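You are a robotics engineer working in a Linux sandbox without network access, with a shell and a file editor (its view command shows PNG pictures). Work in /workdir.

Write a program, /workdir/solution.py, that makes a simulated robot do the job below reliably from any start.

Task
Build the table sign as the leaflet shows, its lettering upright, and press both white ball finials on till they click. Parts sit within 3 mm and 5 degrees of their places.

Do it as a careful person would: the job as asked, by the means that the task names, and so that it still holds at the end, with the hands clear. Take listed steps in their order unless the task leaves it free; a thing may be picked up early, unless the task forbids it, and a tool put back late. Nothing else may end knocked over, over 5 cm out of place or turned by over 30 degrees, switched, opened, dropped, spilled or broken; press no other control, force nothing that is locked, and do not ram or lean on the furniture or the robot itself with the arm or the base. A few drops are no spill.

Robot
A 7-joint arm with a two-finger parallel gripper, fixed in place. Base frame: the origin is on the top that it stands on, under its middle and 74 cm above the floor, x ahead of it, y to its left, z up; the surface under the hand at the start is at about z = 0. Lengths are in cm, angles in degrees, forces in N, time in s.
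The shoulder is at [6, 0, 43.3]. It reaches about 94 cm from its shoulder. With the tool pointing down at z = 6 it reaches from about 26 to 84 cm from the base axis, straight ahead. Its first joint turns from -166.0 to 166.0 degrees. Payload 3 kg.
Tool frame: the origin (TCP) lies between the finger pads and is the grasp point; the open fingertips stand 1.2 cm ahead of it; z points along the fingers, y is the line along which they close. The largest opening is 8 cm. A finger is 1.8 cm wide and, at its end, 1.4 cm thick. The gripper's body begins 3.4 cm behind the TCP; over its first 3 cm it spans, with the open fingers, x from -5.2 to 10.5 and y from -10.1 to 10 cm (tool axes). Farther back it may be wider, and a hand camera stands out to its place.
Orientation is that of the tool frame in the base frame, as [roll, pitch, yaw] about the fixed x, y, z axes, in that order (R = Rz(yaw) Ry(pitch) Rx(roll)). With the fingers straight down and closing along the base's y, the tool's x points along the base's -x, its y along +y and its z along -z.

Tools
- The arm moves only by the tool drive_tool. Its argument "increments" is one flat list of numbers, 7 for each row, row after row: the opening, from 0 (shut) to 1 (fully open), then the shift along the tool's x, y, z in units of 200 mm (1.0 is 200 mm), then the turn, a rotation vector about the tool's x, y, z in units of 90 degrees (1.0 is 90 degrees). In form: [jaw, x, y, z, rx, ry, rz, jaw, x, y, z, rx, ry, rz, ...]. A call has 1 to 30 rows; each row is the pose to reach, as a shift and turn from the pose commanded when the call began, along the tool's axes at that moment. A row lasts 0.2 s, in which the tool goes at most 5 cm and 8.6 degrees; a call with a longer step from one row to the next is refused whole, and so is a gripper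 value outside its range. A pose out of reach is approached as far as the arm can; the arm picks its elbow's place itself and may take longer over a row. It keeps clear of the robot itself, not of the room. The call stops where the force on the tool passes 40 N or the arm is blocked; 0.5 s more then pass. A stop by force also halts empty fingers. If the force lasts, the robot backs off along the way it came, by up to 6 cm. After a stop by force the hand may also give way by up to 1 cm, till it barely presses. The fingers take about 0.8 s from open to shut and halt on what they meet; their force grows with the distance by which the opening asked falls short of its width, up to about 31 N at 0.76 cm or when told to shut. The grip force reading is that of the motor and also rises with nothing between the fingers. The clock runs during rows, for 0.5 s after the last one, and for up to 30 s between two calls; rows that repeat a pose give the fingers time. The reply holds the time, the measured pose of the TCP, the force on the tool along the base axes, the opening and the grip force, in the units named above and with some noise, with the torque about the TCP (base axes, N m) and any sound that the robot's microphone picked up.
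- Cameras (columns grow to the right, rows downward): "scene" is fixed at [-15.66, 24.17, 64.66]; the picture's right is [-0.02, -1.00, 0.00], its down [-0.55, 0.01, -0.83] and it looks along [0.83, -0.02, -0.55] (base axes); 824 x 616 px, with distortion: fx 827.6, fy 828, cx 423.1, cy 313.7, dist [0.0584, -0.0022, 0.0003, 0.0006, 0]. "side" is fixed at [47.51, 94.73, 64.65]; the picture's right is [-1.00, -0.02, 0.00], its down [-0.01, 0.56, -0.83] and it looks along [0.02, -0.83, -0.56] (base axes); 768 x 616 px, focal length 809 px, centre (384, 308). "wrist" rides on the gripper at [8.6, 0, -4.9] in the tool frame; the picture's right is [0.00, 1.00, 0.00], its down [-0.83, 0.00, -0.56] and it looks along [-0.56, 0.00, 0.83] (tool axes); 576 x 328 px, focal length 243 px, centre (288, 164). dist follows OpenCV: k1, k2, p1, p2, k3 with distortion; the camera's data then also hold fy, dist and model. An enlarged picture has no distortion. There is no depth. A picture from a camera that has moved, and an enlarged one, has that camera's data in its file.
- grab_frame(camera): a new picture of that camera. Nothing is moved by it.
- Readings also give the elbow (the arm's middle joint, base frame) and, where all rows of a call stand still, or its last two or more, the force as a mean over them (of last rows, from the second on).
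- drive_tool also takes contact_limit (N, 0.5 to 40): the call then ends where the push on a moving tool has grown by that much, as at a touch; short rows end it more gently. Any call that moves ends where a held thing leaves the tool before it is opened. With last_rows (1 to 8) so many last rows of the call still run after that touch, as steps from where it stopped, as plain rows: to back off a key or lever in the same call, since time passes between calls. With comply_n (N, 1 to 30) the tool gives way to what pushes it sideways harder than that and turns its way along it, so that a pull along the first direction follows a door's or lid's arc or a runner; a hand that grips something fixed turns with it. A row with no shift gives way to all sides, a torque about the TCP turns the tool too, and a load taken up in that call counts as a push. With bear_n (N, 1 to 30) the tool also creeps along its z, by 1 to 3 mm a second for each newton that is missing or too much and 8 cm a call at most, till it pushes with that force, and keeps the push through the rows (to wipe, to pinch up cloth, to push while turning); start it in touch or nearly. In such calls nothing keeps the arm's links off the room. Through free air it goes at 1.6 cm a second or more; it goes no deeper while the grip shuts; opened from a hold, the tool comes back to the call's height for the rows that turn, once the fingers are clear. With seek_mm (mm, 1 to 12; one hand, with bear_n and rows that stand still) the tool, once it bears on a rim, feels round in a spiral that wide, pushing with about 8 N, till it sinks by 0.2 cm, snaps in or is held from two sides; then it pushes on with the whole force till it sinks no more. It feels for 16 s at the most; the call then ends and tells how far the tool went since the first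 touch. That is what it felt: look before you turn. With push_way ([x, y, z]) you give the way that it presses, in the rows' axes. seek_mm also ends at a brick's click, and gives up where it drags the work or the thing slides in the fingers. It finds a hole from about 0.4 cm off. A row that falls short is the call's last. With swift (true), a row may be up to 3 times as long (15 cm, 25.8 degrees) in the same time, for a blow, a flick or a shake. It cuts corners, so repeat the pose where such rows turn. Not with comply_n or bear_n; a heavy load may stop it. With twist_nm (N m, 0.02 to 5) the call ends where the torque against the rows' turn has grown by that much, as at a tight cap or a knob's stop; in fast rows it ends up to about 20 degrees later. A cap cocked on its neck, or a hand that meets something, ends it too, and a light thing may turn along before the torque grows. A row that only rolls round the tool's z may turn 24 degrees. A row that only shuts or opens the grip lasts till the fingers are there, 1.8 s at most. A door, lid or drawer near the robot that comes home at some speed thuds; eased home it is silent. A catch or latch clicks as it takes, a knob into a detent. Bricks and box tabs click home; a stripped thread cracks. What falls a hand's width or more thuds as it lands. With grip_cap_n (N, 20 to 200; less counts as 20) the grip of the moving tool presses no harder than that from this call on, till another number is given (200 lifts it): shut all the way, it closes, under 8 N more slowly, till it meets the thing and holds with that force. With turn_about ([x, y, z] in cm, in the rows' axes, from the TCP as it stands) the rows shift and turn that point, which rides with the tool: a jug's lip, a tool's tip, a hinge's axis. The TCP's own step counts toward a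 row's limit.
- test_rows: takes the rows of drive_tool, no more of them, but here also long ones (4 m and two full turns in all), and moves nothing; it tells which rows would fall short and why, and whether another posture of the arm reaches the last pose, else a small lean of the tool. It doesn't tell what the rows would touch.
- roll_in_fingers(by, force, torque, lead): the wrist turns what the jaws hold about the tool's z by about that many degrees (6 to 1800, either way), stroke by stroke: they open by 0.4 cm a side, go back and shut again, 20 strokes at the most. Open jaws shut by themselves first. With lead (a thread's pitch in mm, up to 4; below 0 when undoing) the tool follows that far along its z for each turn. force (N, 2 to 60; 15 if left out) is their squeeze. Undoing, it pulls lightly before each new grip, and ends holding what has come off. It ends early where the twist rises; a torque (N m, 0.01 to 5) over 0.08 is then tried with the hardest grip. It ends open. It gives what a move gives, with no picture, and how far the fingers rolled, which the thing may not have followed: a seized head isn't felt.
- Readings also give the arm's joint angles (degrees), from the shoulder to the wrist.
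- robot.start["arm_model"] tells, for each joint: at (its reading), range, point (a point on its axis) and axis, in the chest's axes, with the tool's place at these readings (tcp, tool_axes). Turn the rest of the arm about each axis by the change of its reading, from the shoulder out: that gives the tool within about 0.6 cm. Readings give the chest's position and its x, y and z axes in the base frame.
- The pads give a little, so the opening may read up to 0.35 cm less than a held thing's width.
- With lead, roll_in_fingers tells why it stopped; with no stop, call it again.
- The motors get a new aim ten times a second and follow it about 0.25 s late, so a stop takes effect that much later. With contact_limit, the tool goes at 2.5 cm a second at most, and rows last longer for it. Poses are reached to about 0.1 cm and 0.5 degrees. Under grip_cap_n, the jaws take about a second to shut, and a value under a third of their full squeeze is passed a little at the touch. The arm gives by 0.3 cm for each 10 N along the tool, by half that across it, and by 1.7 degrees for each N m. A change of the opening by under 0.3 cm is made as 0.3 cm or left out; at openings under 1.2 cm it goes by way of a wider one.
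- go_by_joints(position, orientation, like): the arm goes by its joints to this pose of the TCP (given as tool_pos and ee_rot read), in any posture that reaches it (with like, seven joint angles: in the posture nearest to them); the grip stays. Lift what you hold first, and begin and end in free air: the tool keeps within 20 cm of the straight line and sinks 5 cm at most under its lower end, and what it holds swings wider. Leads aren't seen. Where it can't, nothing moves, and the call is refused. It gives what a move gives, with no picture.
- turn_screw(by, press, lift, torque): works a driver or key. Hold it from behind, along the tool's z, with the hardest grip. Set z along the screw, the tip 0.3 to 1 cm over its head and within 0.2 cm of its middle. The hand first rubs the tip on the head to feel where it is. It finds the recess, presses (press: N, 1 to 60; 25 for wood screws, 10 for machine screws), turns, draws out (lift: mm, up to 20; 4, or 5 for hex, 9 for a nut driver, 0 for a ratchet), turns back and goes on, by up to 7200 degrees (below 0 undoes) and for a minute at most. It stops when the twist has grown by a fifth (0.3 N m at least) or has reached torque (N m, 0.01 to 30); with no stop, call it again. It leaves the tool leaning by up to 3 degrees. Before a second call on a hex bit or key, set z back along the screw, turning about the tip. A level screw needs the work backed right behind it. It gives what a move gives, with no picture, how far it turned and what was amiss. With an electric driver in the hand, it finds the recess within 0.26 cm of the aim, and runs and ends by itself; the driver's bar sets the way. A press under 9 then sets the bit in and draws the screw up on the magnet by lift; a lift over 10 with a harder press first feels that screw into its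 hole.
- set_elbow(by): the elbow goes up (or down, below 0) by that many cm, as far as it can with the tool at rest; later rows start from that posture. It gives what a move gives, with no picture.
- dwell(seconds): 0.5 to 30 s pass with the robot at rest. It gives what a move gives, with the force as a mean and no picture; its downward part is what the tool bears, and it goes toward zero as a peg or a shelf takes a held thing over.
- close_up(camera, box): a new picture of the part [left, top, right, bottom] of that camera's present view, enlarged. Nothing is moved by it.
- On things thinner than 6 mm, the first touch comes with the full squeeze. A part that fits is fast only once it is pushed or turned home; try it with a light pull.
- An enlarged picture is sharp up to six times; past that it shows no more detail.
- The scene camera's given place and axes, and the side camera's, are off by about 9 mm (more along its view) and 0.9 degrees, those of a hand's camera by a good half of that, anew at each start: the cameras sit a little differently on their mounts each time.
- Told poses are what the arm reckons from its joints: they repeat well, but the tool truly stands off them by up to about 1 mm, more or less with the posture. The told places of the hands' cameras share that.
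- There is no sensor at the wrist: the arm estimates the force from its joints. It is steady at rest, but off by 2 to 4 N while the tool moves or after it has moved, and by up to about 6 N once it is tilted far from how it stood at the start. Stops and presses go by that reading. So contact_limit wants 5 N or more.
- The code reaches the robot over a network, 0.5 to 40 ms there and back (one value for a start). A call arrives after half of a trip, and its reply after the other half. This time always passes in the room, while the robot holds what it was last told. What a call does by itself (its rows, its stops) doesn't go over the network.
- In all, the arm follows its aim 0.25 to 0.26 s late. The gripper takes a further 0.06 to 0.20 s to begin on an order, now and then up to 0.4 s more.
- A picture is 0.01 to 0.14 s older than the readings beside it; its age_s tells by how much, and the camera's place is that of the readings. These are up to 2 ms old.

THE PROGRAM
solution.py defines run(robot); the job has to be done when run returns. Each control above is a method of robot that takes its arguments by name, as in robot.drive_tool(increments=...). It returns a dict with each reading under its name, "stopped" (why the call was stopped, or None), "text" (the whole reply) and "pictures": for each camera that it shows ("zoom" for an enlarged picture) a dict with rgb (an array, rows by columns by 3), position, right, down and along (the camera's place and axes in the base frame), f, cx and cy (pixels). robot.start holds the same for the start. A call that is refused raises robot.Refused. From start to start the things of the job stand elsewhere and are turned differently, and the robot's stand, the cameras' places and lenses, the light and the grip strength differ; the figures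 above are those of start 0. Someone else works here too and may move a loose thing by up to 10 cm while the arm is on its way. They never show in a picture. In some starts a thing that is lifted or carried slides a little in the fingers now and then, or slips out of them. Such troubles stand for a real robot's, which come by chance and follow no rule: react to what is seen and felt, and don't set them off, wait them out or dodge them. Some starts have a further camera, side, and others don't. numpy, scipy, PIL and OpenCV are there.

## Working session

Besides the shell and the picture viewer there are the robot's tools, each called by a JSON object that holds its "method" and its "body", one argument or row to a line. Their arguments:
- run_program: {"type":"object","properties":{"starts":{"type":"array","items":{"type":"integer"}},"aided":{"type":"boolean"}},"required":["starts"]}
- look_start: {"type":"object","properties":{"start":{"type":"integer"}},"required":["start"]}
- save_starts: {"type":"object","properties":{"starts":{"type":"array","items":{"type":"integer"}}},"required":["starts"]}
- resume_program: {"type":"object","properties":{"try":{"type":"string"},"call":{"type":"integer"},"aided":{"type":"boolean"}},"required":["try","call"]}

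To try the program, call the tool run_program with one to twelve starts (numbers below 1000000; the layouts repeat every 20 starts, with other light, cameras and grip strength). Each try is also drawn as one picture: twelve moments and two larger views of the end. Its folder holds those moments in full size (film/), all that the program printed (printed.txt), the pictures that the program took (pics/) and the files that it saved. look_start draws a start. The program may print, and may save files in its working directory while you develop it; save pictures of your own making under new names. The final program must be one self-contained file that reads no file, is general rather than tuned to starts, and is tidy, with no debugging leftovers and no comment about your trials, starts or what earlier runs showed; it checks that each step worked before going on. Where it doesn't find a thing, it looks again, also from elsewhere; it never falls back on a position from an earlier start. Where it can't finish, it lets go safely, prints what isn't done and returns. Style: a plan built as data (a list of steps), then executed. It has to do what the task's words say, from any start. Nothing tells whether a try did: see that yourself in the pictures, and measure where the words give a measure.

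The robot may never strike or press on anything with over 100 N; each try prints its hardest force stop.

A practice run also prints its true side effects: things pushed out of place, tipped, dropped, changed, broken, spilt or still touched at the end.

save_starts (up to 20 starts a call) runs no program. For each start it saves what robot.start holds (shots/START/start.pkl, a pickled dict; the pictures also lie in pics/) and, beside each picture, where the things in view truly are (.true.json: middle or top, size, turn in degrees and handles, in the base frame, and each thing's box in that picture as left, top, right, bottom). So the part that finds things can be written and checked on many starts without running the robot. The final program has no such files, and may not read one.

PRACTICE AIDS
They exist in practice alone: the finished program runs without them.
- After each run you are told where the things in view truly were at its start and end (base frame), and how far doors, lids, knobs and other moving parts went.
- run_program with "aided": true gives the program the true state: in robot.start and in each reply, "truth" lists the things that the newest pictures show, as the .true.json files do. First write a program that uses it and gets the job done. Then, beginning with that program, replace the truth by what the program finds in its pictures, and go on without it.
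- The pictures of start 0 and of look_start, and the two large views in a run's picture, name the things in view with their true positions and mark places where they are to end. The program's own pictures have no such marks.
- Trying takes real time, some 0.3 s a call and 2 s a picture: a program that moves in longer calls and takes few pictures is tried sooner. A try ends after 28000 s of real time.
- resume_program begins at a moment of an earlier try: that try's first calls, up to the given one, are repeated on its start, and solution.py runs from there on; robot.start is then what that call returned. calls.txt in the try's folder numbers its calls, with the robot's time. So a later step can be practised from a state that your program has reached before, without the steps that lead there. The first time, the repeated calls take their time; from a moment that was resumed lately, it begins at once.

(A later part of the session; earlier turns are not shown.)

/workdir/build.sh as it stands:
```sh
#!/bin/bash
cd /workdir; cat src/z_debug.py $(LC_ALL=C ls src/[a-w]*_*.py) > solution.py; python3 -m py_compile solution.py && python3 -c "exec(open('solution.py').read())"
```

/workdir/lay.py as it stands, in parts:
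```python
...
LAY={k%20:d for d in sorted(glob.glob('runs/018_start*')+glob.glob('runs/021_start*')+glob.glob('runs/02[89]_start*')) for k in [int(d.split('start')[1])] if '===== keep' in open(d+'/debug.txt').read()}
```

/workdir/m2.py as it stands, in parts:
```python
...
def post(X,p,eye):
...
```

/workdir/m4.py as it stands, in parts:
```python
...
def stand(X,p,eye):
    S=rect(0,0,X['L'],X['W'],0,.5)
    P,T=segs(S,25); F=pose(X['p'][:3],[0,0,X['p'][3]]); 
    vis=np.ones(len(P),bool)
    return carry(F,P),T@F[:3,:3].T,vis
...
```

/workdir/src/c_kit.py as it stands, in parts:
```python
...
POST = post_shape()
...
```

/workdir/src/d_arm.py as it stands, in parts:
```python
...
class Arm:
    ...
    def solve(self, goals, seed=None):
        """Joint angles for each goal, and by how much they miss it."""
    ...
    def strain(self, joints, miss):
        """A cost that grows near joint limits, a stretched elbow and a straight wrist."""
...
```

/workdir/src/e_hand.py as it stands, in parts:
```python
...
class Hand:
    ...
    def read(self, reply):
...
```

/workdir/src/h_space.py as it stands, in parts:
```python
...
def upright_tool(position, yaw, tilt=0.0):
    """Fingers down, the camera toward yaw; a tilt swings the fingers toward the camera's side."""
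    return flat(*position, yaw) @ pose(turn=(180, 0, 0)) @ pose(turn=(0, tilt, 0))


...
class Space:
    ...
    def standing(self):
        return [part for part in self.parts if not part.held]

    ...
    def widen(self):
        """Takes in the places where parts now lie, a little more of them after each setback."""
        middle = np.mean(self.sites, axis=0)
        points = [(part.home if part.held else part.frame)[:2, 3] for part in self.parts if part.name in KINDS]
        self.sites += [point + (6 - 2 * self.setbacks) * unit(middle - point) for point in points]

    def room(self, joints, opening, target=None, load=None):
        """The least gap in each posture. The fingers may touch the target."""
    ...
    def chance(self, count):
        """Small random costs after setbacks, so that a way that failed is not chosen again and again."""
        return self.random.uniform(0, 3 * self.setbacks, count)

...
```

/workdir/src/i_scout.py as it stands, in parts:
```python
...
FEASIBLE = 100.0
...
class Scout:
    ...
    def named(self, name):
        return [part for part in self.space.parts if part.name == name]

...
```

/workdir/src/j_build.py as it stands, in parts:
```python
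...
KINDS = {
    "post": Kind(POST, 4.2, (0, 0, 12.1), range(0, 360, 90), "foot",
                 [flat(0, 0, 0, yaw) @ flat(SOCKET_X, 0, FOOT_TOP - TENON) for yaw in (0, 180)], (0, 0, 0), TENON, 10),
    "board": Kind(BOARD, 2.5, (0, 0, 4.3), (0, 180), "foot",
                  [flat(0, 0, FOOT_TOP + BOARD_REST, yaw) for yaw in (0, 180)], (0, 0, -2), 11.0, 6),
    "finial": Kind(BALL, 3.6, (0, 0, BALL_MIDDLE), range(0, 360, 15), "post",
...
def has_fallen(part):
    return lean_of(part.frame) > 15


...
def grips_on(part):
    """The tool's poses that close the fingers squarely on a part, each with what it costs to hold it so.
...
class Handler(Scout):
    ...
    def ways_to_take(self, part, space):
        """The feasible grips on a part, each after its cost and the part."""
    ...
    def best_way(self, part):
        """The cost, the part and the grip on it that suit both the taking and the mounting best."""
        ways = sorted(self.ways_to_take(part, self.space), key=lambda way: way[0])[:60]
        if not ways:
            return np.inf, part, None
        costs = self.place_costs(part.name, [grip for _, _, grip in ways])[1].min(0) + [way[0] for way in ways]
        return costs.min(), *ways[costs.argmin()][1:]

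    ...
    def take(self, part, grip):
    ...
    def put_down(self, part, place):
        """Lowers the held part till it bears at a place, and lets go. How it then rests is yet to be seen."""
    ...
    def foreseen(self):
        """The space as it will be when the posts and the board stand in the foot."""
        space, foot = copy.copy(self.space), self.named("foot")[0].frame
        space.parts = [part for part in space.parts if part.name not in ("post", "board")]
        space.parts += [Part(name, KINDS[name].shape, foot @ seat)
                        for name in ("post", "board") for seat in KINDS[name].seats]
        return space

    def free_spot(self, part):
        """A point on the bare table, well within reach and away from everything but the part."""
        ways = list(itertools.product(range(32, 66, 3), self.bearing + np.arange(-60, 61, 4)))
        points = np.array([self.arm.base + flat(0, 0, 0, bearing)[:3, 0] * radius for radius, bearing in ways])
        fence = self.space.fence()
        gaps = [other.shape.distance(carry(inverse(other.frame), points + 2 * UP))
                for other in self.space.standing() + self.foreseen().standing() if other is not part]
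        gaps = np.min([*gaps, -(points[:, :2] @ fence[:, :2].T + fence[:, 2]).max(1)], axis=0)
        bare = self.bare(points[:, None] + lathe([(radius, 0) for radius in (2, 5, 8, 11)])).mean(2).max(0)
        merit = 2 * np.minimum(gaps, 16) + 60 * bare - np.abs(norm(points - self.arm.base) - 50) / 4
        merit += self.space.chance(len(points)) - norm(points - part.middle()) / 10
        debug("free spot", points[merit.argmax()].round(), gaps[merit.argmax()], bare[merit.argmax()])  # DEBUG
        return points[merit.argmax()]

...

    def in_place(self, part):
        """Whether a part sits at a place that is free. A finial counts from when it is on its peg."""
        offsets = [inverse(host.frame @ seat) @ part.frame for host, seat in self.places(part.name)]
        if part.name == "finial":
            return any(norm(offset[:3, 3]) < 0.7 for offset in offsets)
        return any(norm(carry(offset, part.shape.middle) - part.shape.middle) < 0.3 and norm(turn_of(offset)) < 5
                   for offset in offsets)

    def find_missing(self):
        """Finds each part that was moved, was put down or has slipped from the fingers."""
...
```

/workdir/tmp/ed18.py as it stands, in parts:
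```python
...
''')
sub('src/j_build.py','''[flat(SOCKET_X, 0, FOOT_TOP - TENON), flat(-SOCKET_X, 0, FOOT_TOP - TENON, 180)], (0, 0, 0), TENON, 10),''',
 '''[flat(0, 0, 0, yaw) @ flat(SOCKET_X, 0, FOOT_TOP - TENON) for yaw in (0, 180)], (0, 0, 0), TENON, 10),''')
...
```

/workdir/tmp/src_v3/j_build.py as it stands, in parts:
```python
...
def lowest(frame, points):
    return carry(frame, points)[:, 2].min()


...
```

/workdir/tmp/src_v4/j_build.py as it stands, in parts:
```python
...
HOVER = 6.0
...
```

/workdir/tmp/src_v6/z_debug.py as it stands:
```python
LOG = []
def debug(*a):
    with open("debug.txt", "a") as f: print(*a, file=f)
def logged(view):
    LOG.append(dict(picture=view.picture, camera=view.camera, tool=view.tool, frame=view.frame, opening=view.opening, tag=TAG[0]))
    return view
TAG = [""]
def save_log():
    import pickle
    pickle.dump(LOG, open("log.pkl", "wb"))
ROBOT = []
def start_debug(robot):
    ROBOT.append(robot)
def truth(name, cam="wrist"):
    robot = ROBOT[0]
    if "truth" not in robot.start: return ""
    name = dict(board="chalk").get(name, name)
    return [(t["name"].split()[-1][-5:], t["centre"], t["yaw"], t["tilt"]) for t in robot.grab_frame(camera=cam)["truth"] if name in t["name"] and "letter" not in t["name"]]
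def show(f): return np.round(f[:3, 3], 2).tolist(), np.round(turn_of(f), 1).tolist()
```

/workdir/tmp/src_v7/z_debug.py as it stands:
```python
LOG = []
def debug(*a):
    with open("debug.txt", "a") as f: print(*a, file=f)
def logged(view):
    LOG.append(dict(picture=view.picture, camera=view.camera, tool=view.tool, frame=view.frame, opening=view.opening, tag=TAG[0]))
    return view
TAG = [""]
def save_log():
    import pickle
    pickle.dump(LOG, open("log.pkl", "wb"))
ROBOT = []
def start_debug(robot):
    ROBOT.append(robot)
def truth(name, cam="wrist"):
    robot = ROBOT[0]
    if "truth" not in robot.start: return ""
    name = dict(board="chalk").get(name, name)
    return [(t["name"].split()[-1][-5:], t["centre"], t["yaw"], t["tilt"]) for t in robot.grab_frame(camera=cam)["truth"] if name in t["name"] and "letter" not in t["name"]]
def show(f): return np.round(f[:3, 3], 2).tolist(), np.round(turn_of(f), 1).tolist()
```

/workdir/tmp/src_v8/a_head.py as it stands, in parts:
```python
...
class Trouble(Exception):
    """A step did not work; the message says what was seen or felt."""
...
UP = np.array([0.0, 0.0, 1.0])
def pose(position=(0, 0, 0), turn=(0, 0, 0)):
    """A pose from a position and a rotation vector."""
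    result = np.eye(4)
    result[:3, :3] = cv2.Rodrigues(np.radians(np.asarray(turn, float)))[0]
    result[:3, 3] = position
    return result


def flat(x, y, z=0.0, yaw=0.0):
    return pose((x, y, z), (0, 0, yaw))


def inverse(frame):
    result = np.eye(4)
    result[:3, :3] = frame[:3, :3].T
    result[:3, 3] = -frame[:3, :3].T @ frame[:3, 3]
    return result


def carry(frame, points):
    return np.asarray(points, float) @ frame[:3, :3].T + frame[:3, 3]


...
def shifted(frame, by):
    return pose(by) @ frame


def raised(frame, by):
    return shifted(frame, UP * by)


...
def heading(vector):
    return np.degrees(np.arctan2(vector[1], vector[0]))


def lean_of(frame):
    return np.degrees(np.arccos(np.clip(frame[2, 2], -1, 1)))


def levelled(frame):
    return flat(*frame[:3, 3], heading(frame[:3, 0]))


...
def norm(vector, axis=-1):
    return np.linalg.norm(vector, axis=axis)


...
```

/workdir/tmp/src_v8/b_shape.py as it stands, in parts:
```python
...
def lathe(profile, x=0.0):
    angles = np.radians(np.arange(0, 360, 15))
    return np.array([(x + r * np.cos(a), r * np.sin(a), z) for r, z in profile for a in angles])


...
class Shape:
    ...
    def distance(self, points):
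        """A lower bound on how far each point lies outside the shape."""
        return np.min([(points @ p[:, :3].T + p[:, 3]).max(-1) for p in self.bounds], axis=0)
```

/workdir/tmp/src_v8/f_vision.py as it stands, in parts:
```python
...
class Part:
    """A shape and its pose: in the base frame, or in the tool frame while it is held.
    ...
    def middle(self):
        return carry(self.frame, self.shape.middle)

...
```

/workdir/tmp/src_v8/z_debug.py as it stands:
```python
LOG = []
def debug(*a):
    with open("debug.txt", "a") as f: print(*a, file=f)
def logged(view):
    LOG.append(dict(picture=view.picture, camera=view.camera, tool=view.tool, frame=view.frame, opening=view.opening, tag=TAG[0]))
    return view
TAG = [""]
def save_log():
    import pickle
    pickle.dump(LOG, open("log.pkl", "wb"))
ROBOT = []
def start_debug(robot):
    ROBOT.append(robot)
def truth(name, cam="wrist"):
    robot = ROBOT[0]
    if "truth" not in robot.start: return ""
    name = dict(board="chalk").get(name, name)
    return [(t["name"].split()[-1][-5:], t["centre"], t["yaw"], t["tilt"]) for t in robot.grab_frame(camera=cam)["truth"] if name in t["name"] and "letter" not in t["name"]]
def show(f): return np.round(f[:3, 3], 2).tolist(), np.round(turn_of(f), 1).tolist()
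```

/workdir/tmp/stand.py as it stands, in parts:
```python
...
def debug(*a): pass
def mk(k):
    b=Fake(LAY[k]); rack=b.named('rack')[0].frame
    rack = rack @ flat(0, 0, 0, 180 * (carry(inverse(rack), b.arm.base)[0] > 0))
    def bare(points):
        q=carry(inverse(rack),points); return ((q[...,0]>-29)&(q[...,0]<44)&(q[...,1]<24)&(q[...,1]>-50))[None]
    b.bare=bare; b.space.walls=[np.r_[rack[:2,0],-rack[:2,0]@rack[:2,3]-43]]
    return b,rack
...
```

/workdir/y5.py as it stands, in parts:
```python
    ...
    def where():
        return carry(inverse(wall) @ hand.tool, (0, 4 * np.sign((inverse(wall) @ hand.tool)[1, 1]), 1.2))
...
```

```bash
cd /workdir && cp -r src tmp/src_v9 && cat sub.py && cat > tmp/ed19.py <<'EOF'
from sub import *
s=open('src/j_build.py').read()
a=s.index('    def free_spot(self, part):'); b=s.index('    def in_place(self, part):')
new='''    def free_spots(self, part):
        """Yields points on the bare table, well within reach and away from everything but the part, the best first."""
        ways = list(itertools.product(range(32, 66, 3), self.bearing + np.arange(-60, 61, 4)))
        points = np.array([self.arm.base + flat(0, 0, 0, bearing)[:3, 0] * radius for radius, bearing in ways])
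        fence = self.space.fence()
        gaps = [other.shape.distance(carry(inverse(other.frame), points + 2 * UP))
                for other in self.space.standing() + self.foreseen().standing() if other is not part]
        gaps = np.min([*gaps, -(points[:, :2] @ fence[:, :2].T + fence[:, 2]).max(1)], axis=0)
        bare = self.bare(points[:, None] + lathe([(radius, 0) for radius in (2, 5, 8, 11)])).mean(2).max(0)
        merit = 2 * np.minimum(gaps, 16) + 60 * bare - np.abs(norm(points - self.arm.base) - 50) / 4
        merit += self.space.chance(len(points)) - norm(points - part.middle()) / 10
        least = merit.max() - 12
        while merit.max() > least:
            point = points[merit.argmax()]
            debug("free spot", point.round(), gaps[merit.argmax()], bare[merit.argmax()])  # DEBUG
            merit[norm(points - point) < 6] = least
            yield point

    def way_aside(self, part, point):
        """The cost, the grip on a part and the tool's pose at a point that leave it there as upright as the hand can.

        What cannot be stood up from where it lies is laid on its side.
        """
        slants = range(-90, 91, 10) if has_fallen(part) else range(-20, 21, 10)
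        tools = [upright_tool(point, yaw, tilt) for yaw in range(0, 360, 30) for tilt in slants]

        @functools.lru_cache(None)
        def costs_at(height):
            runs = [[raised(tool, height + HOVER), raised(tool, height)] for tool in tools]
            return self.space.costs(runs, KINDS[part.name].opening, part)

        @functools.lru_cache(None)
        def cost_after(yaw):
            return min(self.best_way(Part(part.name, part.shape, flat(*point, yaw)))[0], FEASIBLE)

        ways = []
        for cost, _, grip in self.ways_to_take(part, self.space):
            leans = np.array([lean_of(tool @ inverse(grip)) for tool in tools])
            if part.name == "post":
                costs = np.where(np.abs(leans - 90) < 5, costs_at(1.7) + FEASIBLE, np.inf)
                for k in np.flatnonzero(leans < 5):
                    yaw = round(heading((tools[k] @ inverse(grip))[:3, 0]) / 30) * 30
                    costs[k] = costs_at(round(grip[2, 3]))[k] + cost_after(yaw)
            else:
                costs = costs_at(1.7) + np.where(leans < 34, leans, FEASIBLE + np.abs(leans - 85))
            ways.append((cost + costs.min(), grip, tools[costs.argmin()]))
        return min(ways, key=lambda way: way[0], default=(np.inf, None, None))

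    def plan_aside(self, part):
        """The grip and the tool's pose for the first free spot where a part can be stood up, else for the easiest."""
        ways = []
        for point in itertools.islice(self.free_spots(part), 4):
            self.space.sites.append(point[:2])
            ways.append(self.way_aside(part, point))
            if ways[-1][0] < FEASIBLE:
                break
        cost, grip, tool = min(ways, key=lambda way: way[0])
        if cost > 3 * FEASIBLE:
            raise Trouble(f"the hand has no room to move the {part.name}")
        debug("set aside", round(cost), "pick slant", round(180 - lean_of(part.frame @ grip)), "handle %.1f" % grip[2, 3], "put slant", round(180 - lean_of(tool)), "lean", round(lean_of(part.frame)), "->", round(lean_of(tool @ inverse(grip))))  # DEBUG
        return grip, tool

    def set_aside(self, part):
        grip, tool = self.plan_aside(part)
        self.take(part, grip)
        place = tool @ part.frame
        place = levelled(place) if lean_of(place) < 15 else place
        centring = (tool[:3, 3] - carry(place, part.shape.middle)) * (1, 1, 0)
        self.put_down(part, shifted(place, centring - UP * lowest(place, part.shape.corners)))
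        self.find_missing()

'''
open('src/j_build.py','w').write(s[:a]+new+s[b:])
EOF
PYTHONPATH=. python3 tmp/ed19.py && cat > tmp/stand5.py <<'EOF'
exec(open('tmp/stand.py').read().split('def job')[0])
def job(k):
    out=[]; rnd=np.random.default_rng(k)
    for t in range(3):
        b,rack=mk(k); post=b.named('post')[0]
        foot=b.named('foot')[0].frame
        while True:
            c=rack[:3,3]+(foot[:3,3]-rack[:3,3])*rnd.uniform(0,1)+rnd.normal(0,9,3)
            fr=flat(*c[:2],0.9+0.2*(t%2),rnd.uniform(0,360))@pose(turn=(0,90,0))@flat(0,0,-7,90*(t%2==0)+180*(t//2))
            pts=carry(fr,POST.points[::5])
            if min(o.shape.distance(carry(inverse(o.frame),pts)).min() for o in b.space.parts if o is not post)>0.3 and b.bare(c[None]).all(): break
        post.frame=fr; b.space.widen()
        n=0; res=[]
        while n<4:
            try: grip,tool=b.plan_aside(post) if hasattr(b,'plan_aside') else b.way_aside(post)
            except Trouble:
                res.append('X'); b.space.setbacks+=1; b.space.widen(); n+=1; continue
            place=tool@inverse(grip); n+=1
            place=levelled(place) if lean_of(place)<15 else place
            post.frame=shifted(place,(tool[:3,3]-carry(place,POST.middle))*(1,1,0)-UP*lowest(place,POST.corners))
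            if lean_of(place)<15:
                c=b.best_way(post)[0]; res.append('U%d'%min(c,999))
                if c<2*FEASIBLE: break
            else: res.append('L')
        out.append('-'.join(res))
    return k,out
if __name__=='__main__':
    with Pool(2) as p:
        for r in p.imap(job,sorted(LAY)): print(*r,flush=True)
EOF
time OMP_NUM_THREADS=1 timeout 560 python3 tmp/stand5.py
```

```text
def sub(p,a,b):
    s=open(p).read(); assert s.count(a)==1,(p,a,s.count(a)); open(p,'w').write(s.replace(a,b))
def cut(p,a,b,new):
    s=open(p).read(); i=s.index(a); j=len(s) if b is None else s.index(b,i); open(p,'w').write(s[:i]+new+s[j:])
0 ['U4', 'X-X-X-X', 'U4']
1 ['X-X-X-X', 'U3', 'U3']
2 ['X-X-L-U6', 'X-X-X-X', 'U4']
3 ['L-U4', 'U4', 'U4']
4 ['U4', 'U4', 'U4']
5 ['L-U4', 'U4', 'L-U4']
6 ['L-U4', 'U6', 'X-X-L-U8']
7 ['U5', 'X-X-X-X', 'U4']
8 ['U4', 'U4', 'U6']
9 ['U4', 'L-L-U4', 'X-X-X-X']
10 ['X-X-X-X', 'X-X-X-L', 'X-X-X-X']
11 ['X-X-X-X', 'X-X-X-X', 'X-X-X-X']
12 ['U4', 'L-U4', 'X-X-X-X']
13 ['U4', 'U4', 'U4']
14 ['U4', 'U4', 'U4']
15 ['U6', 'X-X-X-X', 'L-U4']
16 ['X-L-U8', 'X-X-X-X', 'X-X-X-X']
17 ['U5', 'L-U5', 'U6']
18 ['U5', 'U3', 'U3']
19 ['U4', 'U4', 'U4']
real	8m54.715s
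user	16m10.977s
sys	0m1.860s
```

```bash
cd /workdir && cat > tmp/stand6.py <<'EOF'
exec(open('tmp/stand.py').read().split('def job')[0])
def job(k):
    out=[]; rnd=np.random.default_rng(k)
    for t in range(3):
        b,rack=mk(k); post=b.named('post')[0]
        foot=b.named('foot')[0].frame
        while True:
            c=rack[:3,3]+(foot[:3,3]-rack[:3,3])*rnd.uniform(0,1)+rnd.normal(0,9,3)
            fr=flat(*c[:2],0.9+0.2*(t%2),rnd.uniform(0,360))@pose(turn=(0,90,0))@flat(0,0,-7,90*(t%2==0)+180*(t//2))
            pts=carry(fr,POST.points[::5])
            if min(o.shape.distance(carry(inverse(o.frame),pts)).min() for o in b.space.parts if o is not post)>0.3 and b.bare(c[None]).all(): break
        post.frame=fr; b.space.widen(); b.space.setbacks=3; b.space.widen()
        if b.ways_to_take(post,b.space): continue
        tools=[w[0] for w in grips_on(post)]
        j,miss=b.arm.solve(tools); st=b.arm.strain(j,miss); ok=st<1000
        s='r%d reach %d/%d'%(norm(c[:2]),ok.sum(),len(ok))
        if ok.any():
            g=b.space.room(j[ok],4.2,post); i=g.argmax(); s+=' best gap %.1f'%g[i]
            for o in b.space.parts:
                sp=copy.copy(b.space); sp.parts=[p for p in sp.parts if p is not o]
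                g2=sp.room(j[ok],4.2,post).max()
                if g2>max(g[i]+0.05,0): s+=' w/o %s %.1f'%(o.name,g2)
            s+=' narrow %.1f'%b.space.room(j[ok],3.0,post).max()
        out.append(s)
    return k,out
if __name__=='__main__':
    with Pool(2) as p:
        for r in p.imap(job,[0,1,2,7,9,10,11,12,15,16]): print(*r,flush=True)
EOF
time OMP_NUM_THREADS=1 timeout 560 python3 tmp/stand6.py; cat src/c_kit.py | head -80
```

```text
0 ['r89 reach 18/110 best gap -4.0 w/o leaflet 1.6 narrow -4.0']
1 ['r52 reach 69/90 best gap -1.0 w/o foot 2.9 narrow -0.4']
2 ['r51 reach 72/110 best gap -1.2 w/o foot 2.7 narrow -0.9']
7 ['r83 reach 0/110']
9 ['r50 reach 83/90 best gap -1.2 w/o foot 3.1 narrow -1.0']
10 ['r34 reach 90/90 best gap -0.6 w/o plinth 0.5 w/o foot 0.1 narrow -0.6', 'r71 reach 90/110 best gap -0.4 w/o post 1.2 narrow -0.4', 'r28 reach 85/90 best gap -2.5 w/o plinth 3.1 narrow -2.5']
11 ['r87 reach 2/90 best gap -7.6 narrow -7.6', 'r78 reach 42/110 best gap -0.1 w/o rack 1.7 w/o post 1.2 narrow 0.2', 'r84 reach 0/90']
12 ['r82 reach 4/90 best gap -1.3 narrow -1.3']
15 ['r71 reach 92/110 best gap -0.9 w/o rack 1.2 w/o post 0.9 narrow -0.7']
16 ['r85 reach 0/110', 'r64 reach 80/90 best gap -1.1 w/o foot 2.8 narrow -0.5']


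# ---------------------------------------------------------------- the kit's parts

MAX_OPENING = 8.0
FOOT_TOP, SOCKET_X = 3.2, 6.65
TENON, POST_TOP, PEG_X, PEG_TOP = 1.8, 13.6, 0.5, 14.6
RACK_TOP, RACK_X = 2.55, 3.2
EASEL_TOP, BOARD_IN_EASEL, BOARD_REST, BOARD_THICKNESS = 3.1, 7.2, 6.0, 0.35
BALL_MIDDLE, BALL_TOP = 1.1, 2.2


def slab(length, width, top, corner, openings=()):
    """A block that lies on the table. Shadows blur its lower edges, so only the upper ones count."""
    corners = prism(rounded(length, width, corner), (0, top))
    edges = [edge for edge in solid_edges(corners) if min(edge[0][2], edge[1][2]) > 0]
    return Shape([corners], edges + [edge for opening in openings for edge in rim(*opening, top)], 0.3)


def post_shape():
    """Upright, the origin under the tenon and the groove toward -x."""
    shaft = box((-1.1, 1.1), (-0.9, 0.9), (TENON, POST_TOP))
    tenon = np.vstack([box((-0.7, 0.7), (-0.6, 0.6), (0.12, TENON)), box((-0.58, 0.58), (-0.48, 0.48), (0,))])
    peg = lathe([(0.3, POST_TOP), (0.3, PEG_TOP - 0.2), (0.2, PEG_TOP)], PEG_X)
    edges = [e for e in solid_edges(shaft) if not (e[0][0] < 0 and e[1][0] < 0 and e[0][2] == e[1][2])]
    edges += [e for e in solid_edges(tenon) if min(e[0][2], e[1][2]) < TENON]
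    edges += [e for e in solid_edges(peg) if max(e[0][2], e[1][2]) > POST_TOP]
    edges.append((np.array((-0.1, -0.3, POST_TOP)), np.array((-0.1, 0.3, POST_TOP)), UP, UP, True))
    for z, (y, end) in itertools.product((TENON, POST_TOP), ((-0.9, -0.5), (0.9, 0.5))):
        edges.append((np.array((-1.1, y, z)), np.array((-1.1, end, z)), (-1, 0, 0), UP * np.sign(z - 7), True))
    return Shape([shaft, tenon, peg], edges, 0.12)


def board_outline():
    """Upright in the x-z plane, the origin at its middle."""
    eighth = np.array([(0, 6.48), (0.3, 6.08), (0.5, 5.9), (0.8, 5.68), (1.1, 5.56), (1.4, 5.53), (1.8, 5.55),
                       (2.3, 5.67), (2.8, 5.82), (3.3, 5.94), (3.8, 5.99), (4.2, 5.97), (4.6, 5.85), (5.0, 5.63),
                       (5.33, 5.33)])
    quarter = np.vstack([eighth, eighth[-2:0:-1, ::-1]])
    quarter = np.c_[quarter[:, 0], np.zeros(len(quarter)), quarter[:, 1]]
    return np.vstack([carry(pose(turn=(0, angle, 0)), quarter) for angle in (0, 90, 180, 270)])


def board_shape():
    outline = board_outline()
    across, half = np.array([0.0, 1.0, 0.0]), BOARD_THICKNESS / 2
    normals = unit(np.cross(np.roll(outline, -1, 0) - outline, across))
    edges = []
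    for a, b, normal, last in zip(outline, np.roll(outline, -1, 0), normals, np.roll(normals, 1, 0)):
        edges += [(a + half * face, b + half * face, normal, face, True) for face in (across, -across)]
        edges += [(a - half * across, a + half * across, normal, last, normal @ last < 0.5)] * 3
    core, points = rounded(11, 11, 1.5), [(6.45, 0), (0, 6.45), (-6.45, 0), (0, -6.45)]
    lobes = [rounded(4, 4, 1.9) + (x, z) for x in (-3.93, 3.93) for z in (-3.93, 3.93)]
    return Shape([prism(part, (-half, half))[:, (0, 2, 1)] for part in (core, points, *lobes)], edges, 0.1)


def ball_shape():
    """Upright, the origin in the mouth of its hole. The solid ends above the hole's bevel, which it must not hide."""
    profile = [(0.81, 0), (1.09, 0.4), (1.18, BALL_MIDDLE), (1.09, 1.55), (0.87, 1.9), (0.56, 2.13), (0.15, BALL_TOP)]
    edges = [(a, b, one, two, a[2] == b[2] == 0) for a, b, one, two, _ in solid_edges(lathe(profile))]
    for ring in (lathe([(0.43, 0)]), lathe([(0.32, 0.09)])):
        edges += [(a, b, -UP, -UP, True) for a, b in zip(ring, np.roll(ring, -1, 0))]
    return Shape([lathe([(0.81, 0.09), *profile[1:]])], edges, 0.15)


def leaflet_shape():
    """A card that leans back over a base plate, its print toward -y."""
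    front, ridge, back = (-9.65, 0.35), (5.5, 26.45), (9.75, 0.1)
    corners = np.array([(x, y, z) for x in (-21, 21) for y, z in (front, ridge, back)], float)
    pairs = ((0, 3), (1, 4), (2, 5), (0, 1), (3, 4), (0, 2), (3, 5))
    return Shape([corners], [(corners[a], corners[b], UP, UP, True) for a, b in pairs], 0.7)


def finger_shape(side):
    """One finger in the tool frame, its pad's face at y = 0."""
    pad = box((-0.9, 0.9), (0, side * 1.44), (-0.45, 1.2))
    stem = np.vstack([box((-0.9, 0.9), (side * 0.8, side * 1.6), (-0.45,)),
                      box((-1.05, 1.05), (side * 0.9, side * 3), (-3.4,))])
    return Shape([pad, stem], [])

real	0m17.462s
user	0m29.662s
sys	0m0.853s
```

```bash
cd /workdir && cat x8.py; echo ------; cat x9.py; cat dbg.sh; cat ev.py
```

```text
# deliberate drops, to practise the recovery
DROPS = {"post": 1, "finial": 1}
_bring = Builder.bring
def bring(self, part):
    if DROPS.get(part.name):
        DROPS[part.name] -= 1
        rnd = np.random.default_rng(int(abs(ROBOT[0].start["tool_pos"][0]) * 100) + len(LOG))
        hand = self.hand
        way = (self.named("foot")[0].frame[:3, 3] - part.home[:3, 3]) * (1, 1, 0)
        low = lowest(part.at(hand.tool), part.shape.corners)
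        hand.go(raised(hand.aim, 20 - low))
        hand.go(shifted(hand.aim, way * rnd.uniform(0.1, 0.6)))
        hand.go(hand.aim @ pose(turn=(0, rnd.uniform(-9, 9), 0)))
        v = unit(way) * 1.5
        hand.jaw = 0.4
        hand.drive([shifted(hand.aim, v * k) for k in (1, 2, 3)])
        hand.set_opening(0)
        ROBOT[0].dwell(seconds=1.5)
        debug("DROPPED", truth(part.name, "scene"))
        self.check_grip()
    return _bring(self, part)
Builder.bring = bring
------

# deliberate drop of the board on its way, then pictures
class Done(BaseException): pass
def drop_on_way(self, part):
    hand = self.hand
    rnd = np.random.default_rng(int(abs(ROBOT[0].start["tool_pos"][0]) * 100) + len(LOG))
    places, costs = self.place_costs(part.name, [inverse(part.frame)])
    host, seat = places[costs.argmin()]
    place = host.frame @ seat
    goal = raised(place, 20 - lowest(place, part.shape.corners)) @ inverse(part.frame)
    across, down = self.space.route(hand.joints, hand.aim, goal, hand.opening, part)
    poses = thinned([hand.aim, *self.arm.chain(between(across, 1))[0]])
    k = int(rnd.uniform(0.15, 1.0) * len(poses))
    k = min(k, 25)
    steps = [inverse(hand.aim) @ p for p in poses[:k + 3]]
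    rows = [[0.0 if i < k else 0.1, *(s[:3, 3] / 20), *(turn_of(s) / 90)] for i, s in enumerate(steps)]
    hand.read(ROBOT[0].drive_tool(increments=np.ravel(rows).tolist()))
    hand.rest()
    hand.jaw = 0.2
    hand.drive([hand.aim] * 3)
    hand.set_opening(0)
    ROBOT[0].dwell(seconds=1.5)
    debug("DROPPED", k, len(poses), hand.tool[:3, 3].round(), truth("", "scene"))
_bring = Builder.bring
def bring(self, part):
    if part.name == "board":
        drop_on_way(self, part)
        self.lose(part)
        import pickle
        pickle.dump(dict(parts=[(p.name, p.frame, p.mounted, p.home) for p in self.space.parts], missing=[(p.name, p.frame, p.mounted, p.home) for p in self.missing],
                         sites=self.space.sites, mount=self.eyes.mount, seat=self.eyes.seat, bearing=self.bearing, first=len(LOG), joints=self.hand.joints), open("state.pkl", "wb"))
        ROBOT[0].dwell(seconds=0.77)
        middle = part.middle() * (1, 1, 0) + 3 * UP
        self.around(middle, self.eyes.whole)
        t = truth("board", "wrist") or truth("board", "scene")
        debug("BOARD", t)
        if t:
            c = np.array(t[0][1])
            self.around(c, lambda: self.eyes.close(c + box((-8, 8), (-8, 8), (0,)), 1.5))
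        save_log()
        raise Done
    return _bring(self, part)
Builder.bring = bring
_run = run
def run(robot):
    try: _run(robot)
    except Done: pass
#!/bin/bash
grep -v '^   t.*\] $' runs/$1/debug.txt | grep -v '^route' | sed "s/the force on the tool changed by as much as was asked; the commanded pose now lies on the row's line, as far along as the tool got/contact/" | cut -c1-${2:-220}
import sys,glob,re,ast,numpy as np
for d in sorted(glob.glob(f'runs/{sys.argv[1]}_start*')):
    print('##',d[5:])
    last=None
    for l in open(d+'/debug.txt'):
        if l.startswith('=====') and '[(' in l:
            T=ast.literal_eval(l[l.index('[('):]); step=l[6:l.index('[(')]
            if last:
                for t in T:
                    same=[u for u in last if u[0]==t[0]]
                    if same and t[1][2]<3 and min(np.linalg.norm(np.subtract(t[1],u[1])) for u in same)>0.25 and len(same)>=sum(u[0]==t[0] for u in T): print('  moved before',step,t,same)
            last=T
        m=re.match(r"fit \['(\w+)'\] held q ([\d.]+) \[(.*?)\] \[(.*?)\]",l)
        if m:
            dd=np.array(m[3].split(),float); t=np.array(m[4].split(),float)
            if abs(dd).max()>0.25 or abs(t).max()>1.5 or float(m[2])<0.68: print('  ',l.strip()[:110])
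        if l.startswith(('LOST','TROUBLE','NOT SEEN')): print('  ',l.strip()[:int(sys.argv[2]) if len(sys.argv)>2 else 90])
        if 'left the tool' in l or 'thud' in l or 'out of reach' in l or 'passe' in l: print('  ',l.strip()[:200])
```

```bash
cd /workdir && ./build.sh && sed 's/DROPS = .*/DROPS = {"post": 1}/' x8.py >> solution.py && echo 'PLAN = PLAN[:6]' >> solution.py
```

```text
(no output)
```

{"method": "run_program", "body": {
  "starts": [589,6,8,2,18,1],
  "aided": true
}}

```text
start 589: the program ran to its end; ended at 1044 s after 594 calls; force stops 0; side effects: none; picture: runs/051_start589/film.png
truly, at the start (base frame, cm): terrazzo sign foot middle [40.5, 15.8, 1.6], turned -101.0 degrees; grooved post middle [58.5, 29.8, 8.0], turned -45.0 degrees; grooved post middle [63.1, 25.3, 8.0], turned -45.0 degrees; treats chalkboard middle [42.1, -3.9, 7.2], turned -135.0 degrees; white ball finial middle [28.8, 7.5, 1.1], turned 18.0 degrees; white ball finial middle [47.9, 5.2, 1.1], turned -49.0 degrees
truly, at the end (base frame, cm): terrazzo sign foot middle [40.5, 15.8, 1.6], turned -101.0 degrees; grooved post middle [41.7, 22.4, 8.7], turned 79.0 degrees; grooved post middle [39.3, 9.3, 8.7], turned -101.0 degrees; treats chalkboard middle [42.1, -3.9, 7.2], turned -135.0 degrees; white ball finial middle [36.8, 39.4, 1.1], turned 28.0 degrees; white ball finial middle [52.4, 1.5, 1.1], turned -46.0 degrees; leaflet middle [61.6, -4.6, 13.3], turned -132.0 degrees; yellow letter block middle [16.3, -9.9, 1.5], turned -45.0 degrees; pink letter block middle [20.7, -15.1, 1.5], turned -135.0 degrees
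Setback while trying to stand the first post in the foot: the post has slid far in the fingers.
Setback while trying to stand the first post in the foot: the post is not in the fingers.
Setback while trying to stand the first post in the foot: the post is not where it was seen.
The sign is built.

start 6: the program ran to its end; ended at 611 s after 361 calls; force stops 0; side effects: none; picture: runs/051_start6/film.png
truly, at the start (base frame, cm): terrazzo sign foot middle [22.5, 41.1, 1.6], turned 11.0 degrees; grooved post middle [20.3, 57.5, 8.0], turned 0.0 degrees; grooved post middle [26.7, 57.5, 8.0], turned 0.0 degrees; treats chalkboard middle [32.5, 22.0, 7.2], turned -90.0 degrees; white ball finial middle [16.8, 29.8, 1.1], turned 44.0 degrees; white ball finial middle [28.7, 31.2, 1.1], turned -136.0 degrees; pink letter block middle [25.3, -1.0, 1.5], turned -90.0 degrees
truly, at the end (base frame, cm): terrazzo sign foot middle [22.5, 41.1, 1.6], turned 11.0 degrees; grooved post middle [29.1, 42.4, 8.7], turned 12.0 degrees; grooved post middle [15.9, 39.8, 8.7], turned -168.0 degrees; treats chalkboard middle [32.5, 22.0, 7.2], turned -90.0 degrees; white ball finial middle [-0.4, 37.4, 1.1], turned 118.0 degrees; white ball finial middle [28.7, 31.2, 1.1], turned -136.0 degrees
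Setback while trying to stand the first post in the foot: the post is not in the fingers.
The sign is built.

start 8: the program ran to its end; ended at 687 s after 436 calls; force stops 0; side effects: none; picture: runs/051_start8/film.png
truly, at the start (base frame, cm): terrazzo sign foot middle [35.6, 17.5, 1.6], turned 82.0 degrees; grooved post middle [51.5, 29.8, 8.0], turned -45.0 degrees; grooved post middle [56.0, 25.3, 8.0], turned -45.0 degrees; treats chalkboard middle [35.0, -3.9, 7.2], turned -135.0 degrees; white ball finial middle [34.1, -11.5, 1.1], turned -89.0 degrees; white ball finial middle [27.2, -1.5, 1.1], turned -21.0 degrees; leaflet middle [65.9, 10.0, 13.3], turned -149.0 degrees
truly, at the end (base frame, cm): terrazzo sign foot middle [35.6, 17.5, 1.6], turned 82.0 degrees; grooved post middle [36.6, 24.1, 8.7], turned 82.0 degrees; grooved post middle [34.6, 10.9, 8.7], turned -98.0 degrees; treats chalkboard middle [35.0, -3.9, 7.2], turned -135.0 degrees; white ball finial middle [34.1, -11.5, 1.1], turned -89.0 degrees; white ball finial middle [27.2, -1.5, 1.1], turned -21.0 degrees; leaflet middle [65.9, 10.0, 13.3], turned -149.0 degrees
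Setback while trying to stand the first post in the foot: the post is not in the fingers.
Setback while trying to stand the second post in the foot: the post has slid far in the fingers.
The sign is built.

start 2: the program ran to its end; ended at 1003 s after 562 calls; force stops 0; side effects: none; picture: runs/051_start2/film.png
truly, at the start (base frame, cm): terrazzo sign foot middle [42.1, -17.1, 1.6], turned -22.0 degrees; grooved post middle [57.5, -20.3, 8.0], turned -90.0 degrees; grooved post middle [57.5, -26.7, 8.0], turned -90.0 degrees; treats chalkboard middle [22.0, -32.5, 7.2], turned -180.0 degrees; white ball finial middle [10.9, -29.5, 1.1], turned 143.0 degrees; white ball finial middle [26.5, -10.5, 1.1], turned 149.0 degrees
truly, at the end (base frame, cm): terrazzo sign foot middle [42.1, -17.1, 1.6], turned -22.0 degrees; grooved post middle [51.5, -19.1, 10.5], turned -90.0 degrees; grooved post middle [48.2, -19.6, 8.7], turned -23.0 degrees; treats chalkboard middle [22.0, -32.5, 7.2], turned -180.0 degrees; white ball finial middle [10.9, -29.5, 1.1], turned 143.0 degrees; white ball finial middle [21.6, -5.6, 1.1], turned 152.0 degrees
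Setback while trying to keep the finials within reach: the finial is not in the fingers.
Setback while trying to stand the first post in the foot: the post does not come up.
Setback while trying to stand the first post in the foot: the post is not in the fingers.
Setback while trying to stand the second post in the foot: the hand has no room to move the post.
Setback while trying to stand the second post in the foot: the hand has no room to move the post.
Setback while trying to stand the second post in the foot: the hand has no room to move the post.
Setback while trying to stand the second post in the foot: the hand has no room to move the post.
Setback while trying to stand the second post in the foot: the hand has no room to move the post.
Setback while trying to stand the second post in the foot: the hand has no room to move the post.
Setback while trying to stand the second post in the foot: the hand has no room to move the post.
Setback while trying to stand the second post in the foot: the hand has no room to move the post.
Setback while trying to stand the second post in the foot: the hand has no room to move the post.
Setback while trying to stand the second post in the foot: the hand has no room to move the post.
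Not done: stand the second post in the foot.

start 18: the program ran to its end; ended at 551 s after 335 calls; force stops 0; side effects: none; picture: runs/051_start18/film.png
truly, at the start (base frame, cm): terrazzo sign foot middle [14.0, 51.0, 1.6], turned 19.0 degrees; grooved post middle [15.3, 67.5, 8.0], turned 0.0 degrees; grooved post middle [21.7, 67.5, 8.0], turned 0.0 degrees; treats chalkboard middle [27.5, 32.0, 7.2], turned -90.0 degrees; white ball finial middle [16.7, 37.9, 1.1], turned -175.0 degrees; white ball finial middle [21.1, 38.6, 1.1], turned 81.0 degrees; leaflet middle [39.5, 69.9, 13.3], turned -82.0 degrees
truly, at the end (base frame, cm): terrazzo sign foot middle [20.6, 49.8, 1.6], turned 18.0 degrees; grooved post middle [14.4, 47.7, 8.7], turned -162.0 degrees; grooved post middle [27.0, 51.8, 8.7], turned 18.0 degrees; treats chalkboard middle [27.5, 32.0, 7.2], turned -90.0 degrees; white ball finial middle [16.7, 37.9, 1.1], turned -175.0 degrees; white ball finial middle [21.1, 38.6, 1.1], turned 81.0 degrees; leaflet middle [39.5, 69.9, 13.3], turned -82.0 degrees
Setback while trying to stand the first post in the foot: the post is not in the fingers.
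The sign is built.

start 1: the program ran to its end; ended at 799 s after 496 calls; force stops 0; side effects: none; picture: runs/051_start1/film.png
truly, at the start (base frame, cm): terrazzo sign foot middle [54.4, 24.3, 1.6], turned 127.0 degrees; grooved post middle [62.1, 40.4, 8.0], turned -45.0 degrees; grooved post middle [66.6, 35.9, 8.0], turned -45.0 degrees; treats chalkboard middle [45.6, 6.7, 7.2], turned -135.0 degrees; white ball finial middle [45.1, 19.5, 1.1], turned -17.0 degrees; white ball finial middle [33.4, 29.9, 1.1], turned -69.0 degrees; leaflet middle [74.9, 8.2, 13.3], turned -139.0 degrees; pink letter block middle [24.3, -4.5, 1.5], turned -135.0 degrees; yellow letter block middle [19.8, 0.7, 1.5], turned -45.0 degrees; red letter block middle [20.3, -9.0, 1.5], turned 45.0 degrees; purple letter block middle [15.7, -4.1, 1.5], turned -135.0 degrees
truly, at the end (base frame, cm): terrazzo sign foot middle [54.4, 24.3, 1.6], turned 127.0 degrees; grooved post middle [58.4, 19.0, 8.7], turned -53.0 degrees; grooved post middle [50.4, 29.7, 8.7], turned 127.0 degrees; treats chalkboard middle [45.6, 6.7, 7.2], turned -135.0 degrees; white ball finial middle [45.1, 19.5, 1.1], turned -17.0 degrees; white ball finial middle [33.4, 29.9, 1.1], turned -69.0 degrees; leaflet middle [74.9, 8.2, 13.3], turned -139.0 degrees
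Setback while trying to stand the first post in the foot: the post has slid far in the fingers.
Setback while trying to stand the first post in the foot: the post has slid far in the fingers.
Setback while trying to stand the first post in the foot: the post is not in the fingers.
Setback while trying to stand the first post in the foot: the post is not in the fingers.
The sign is built.
```

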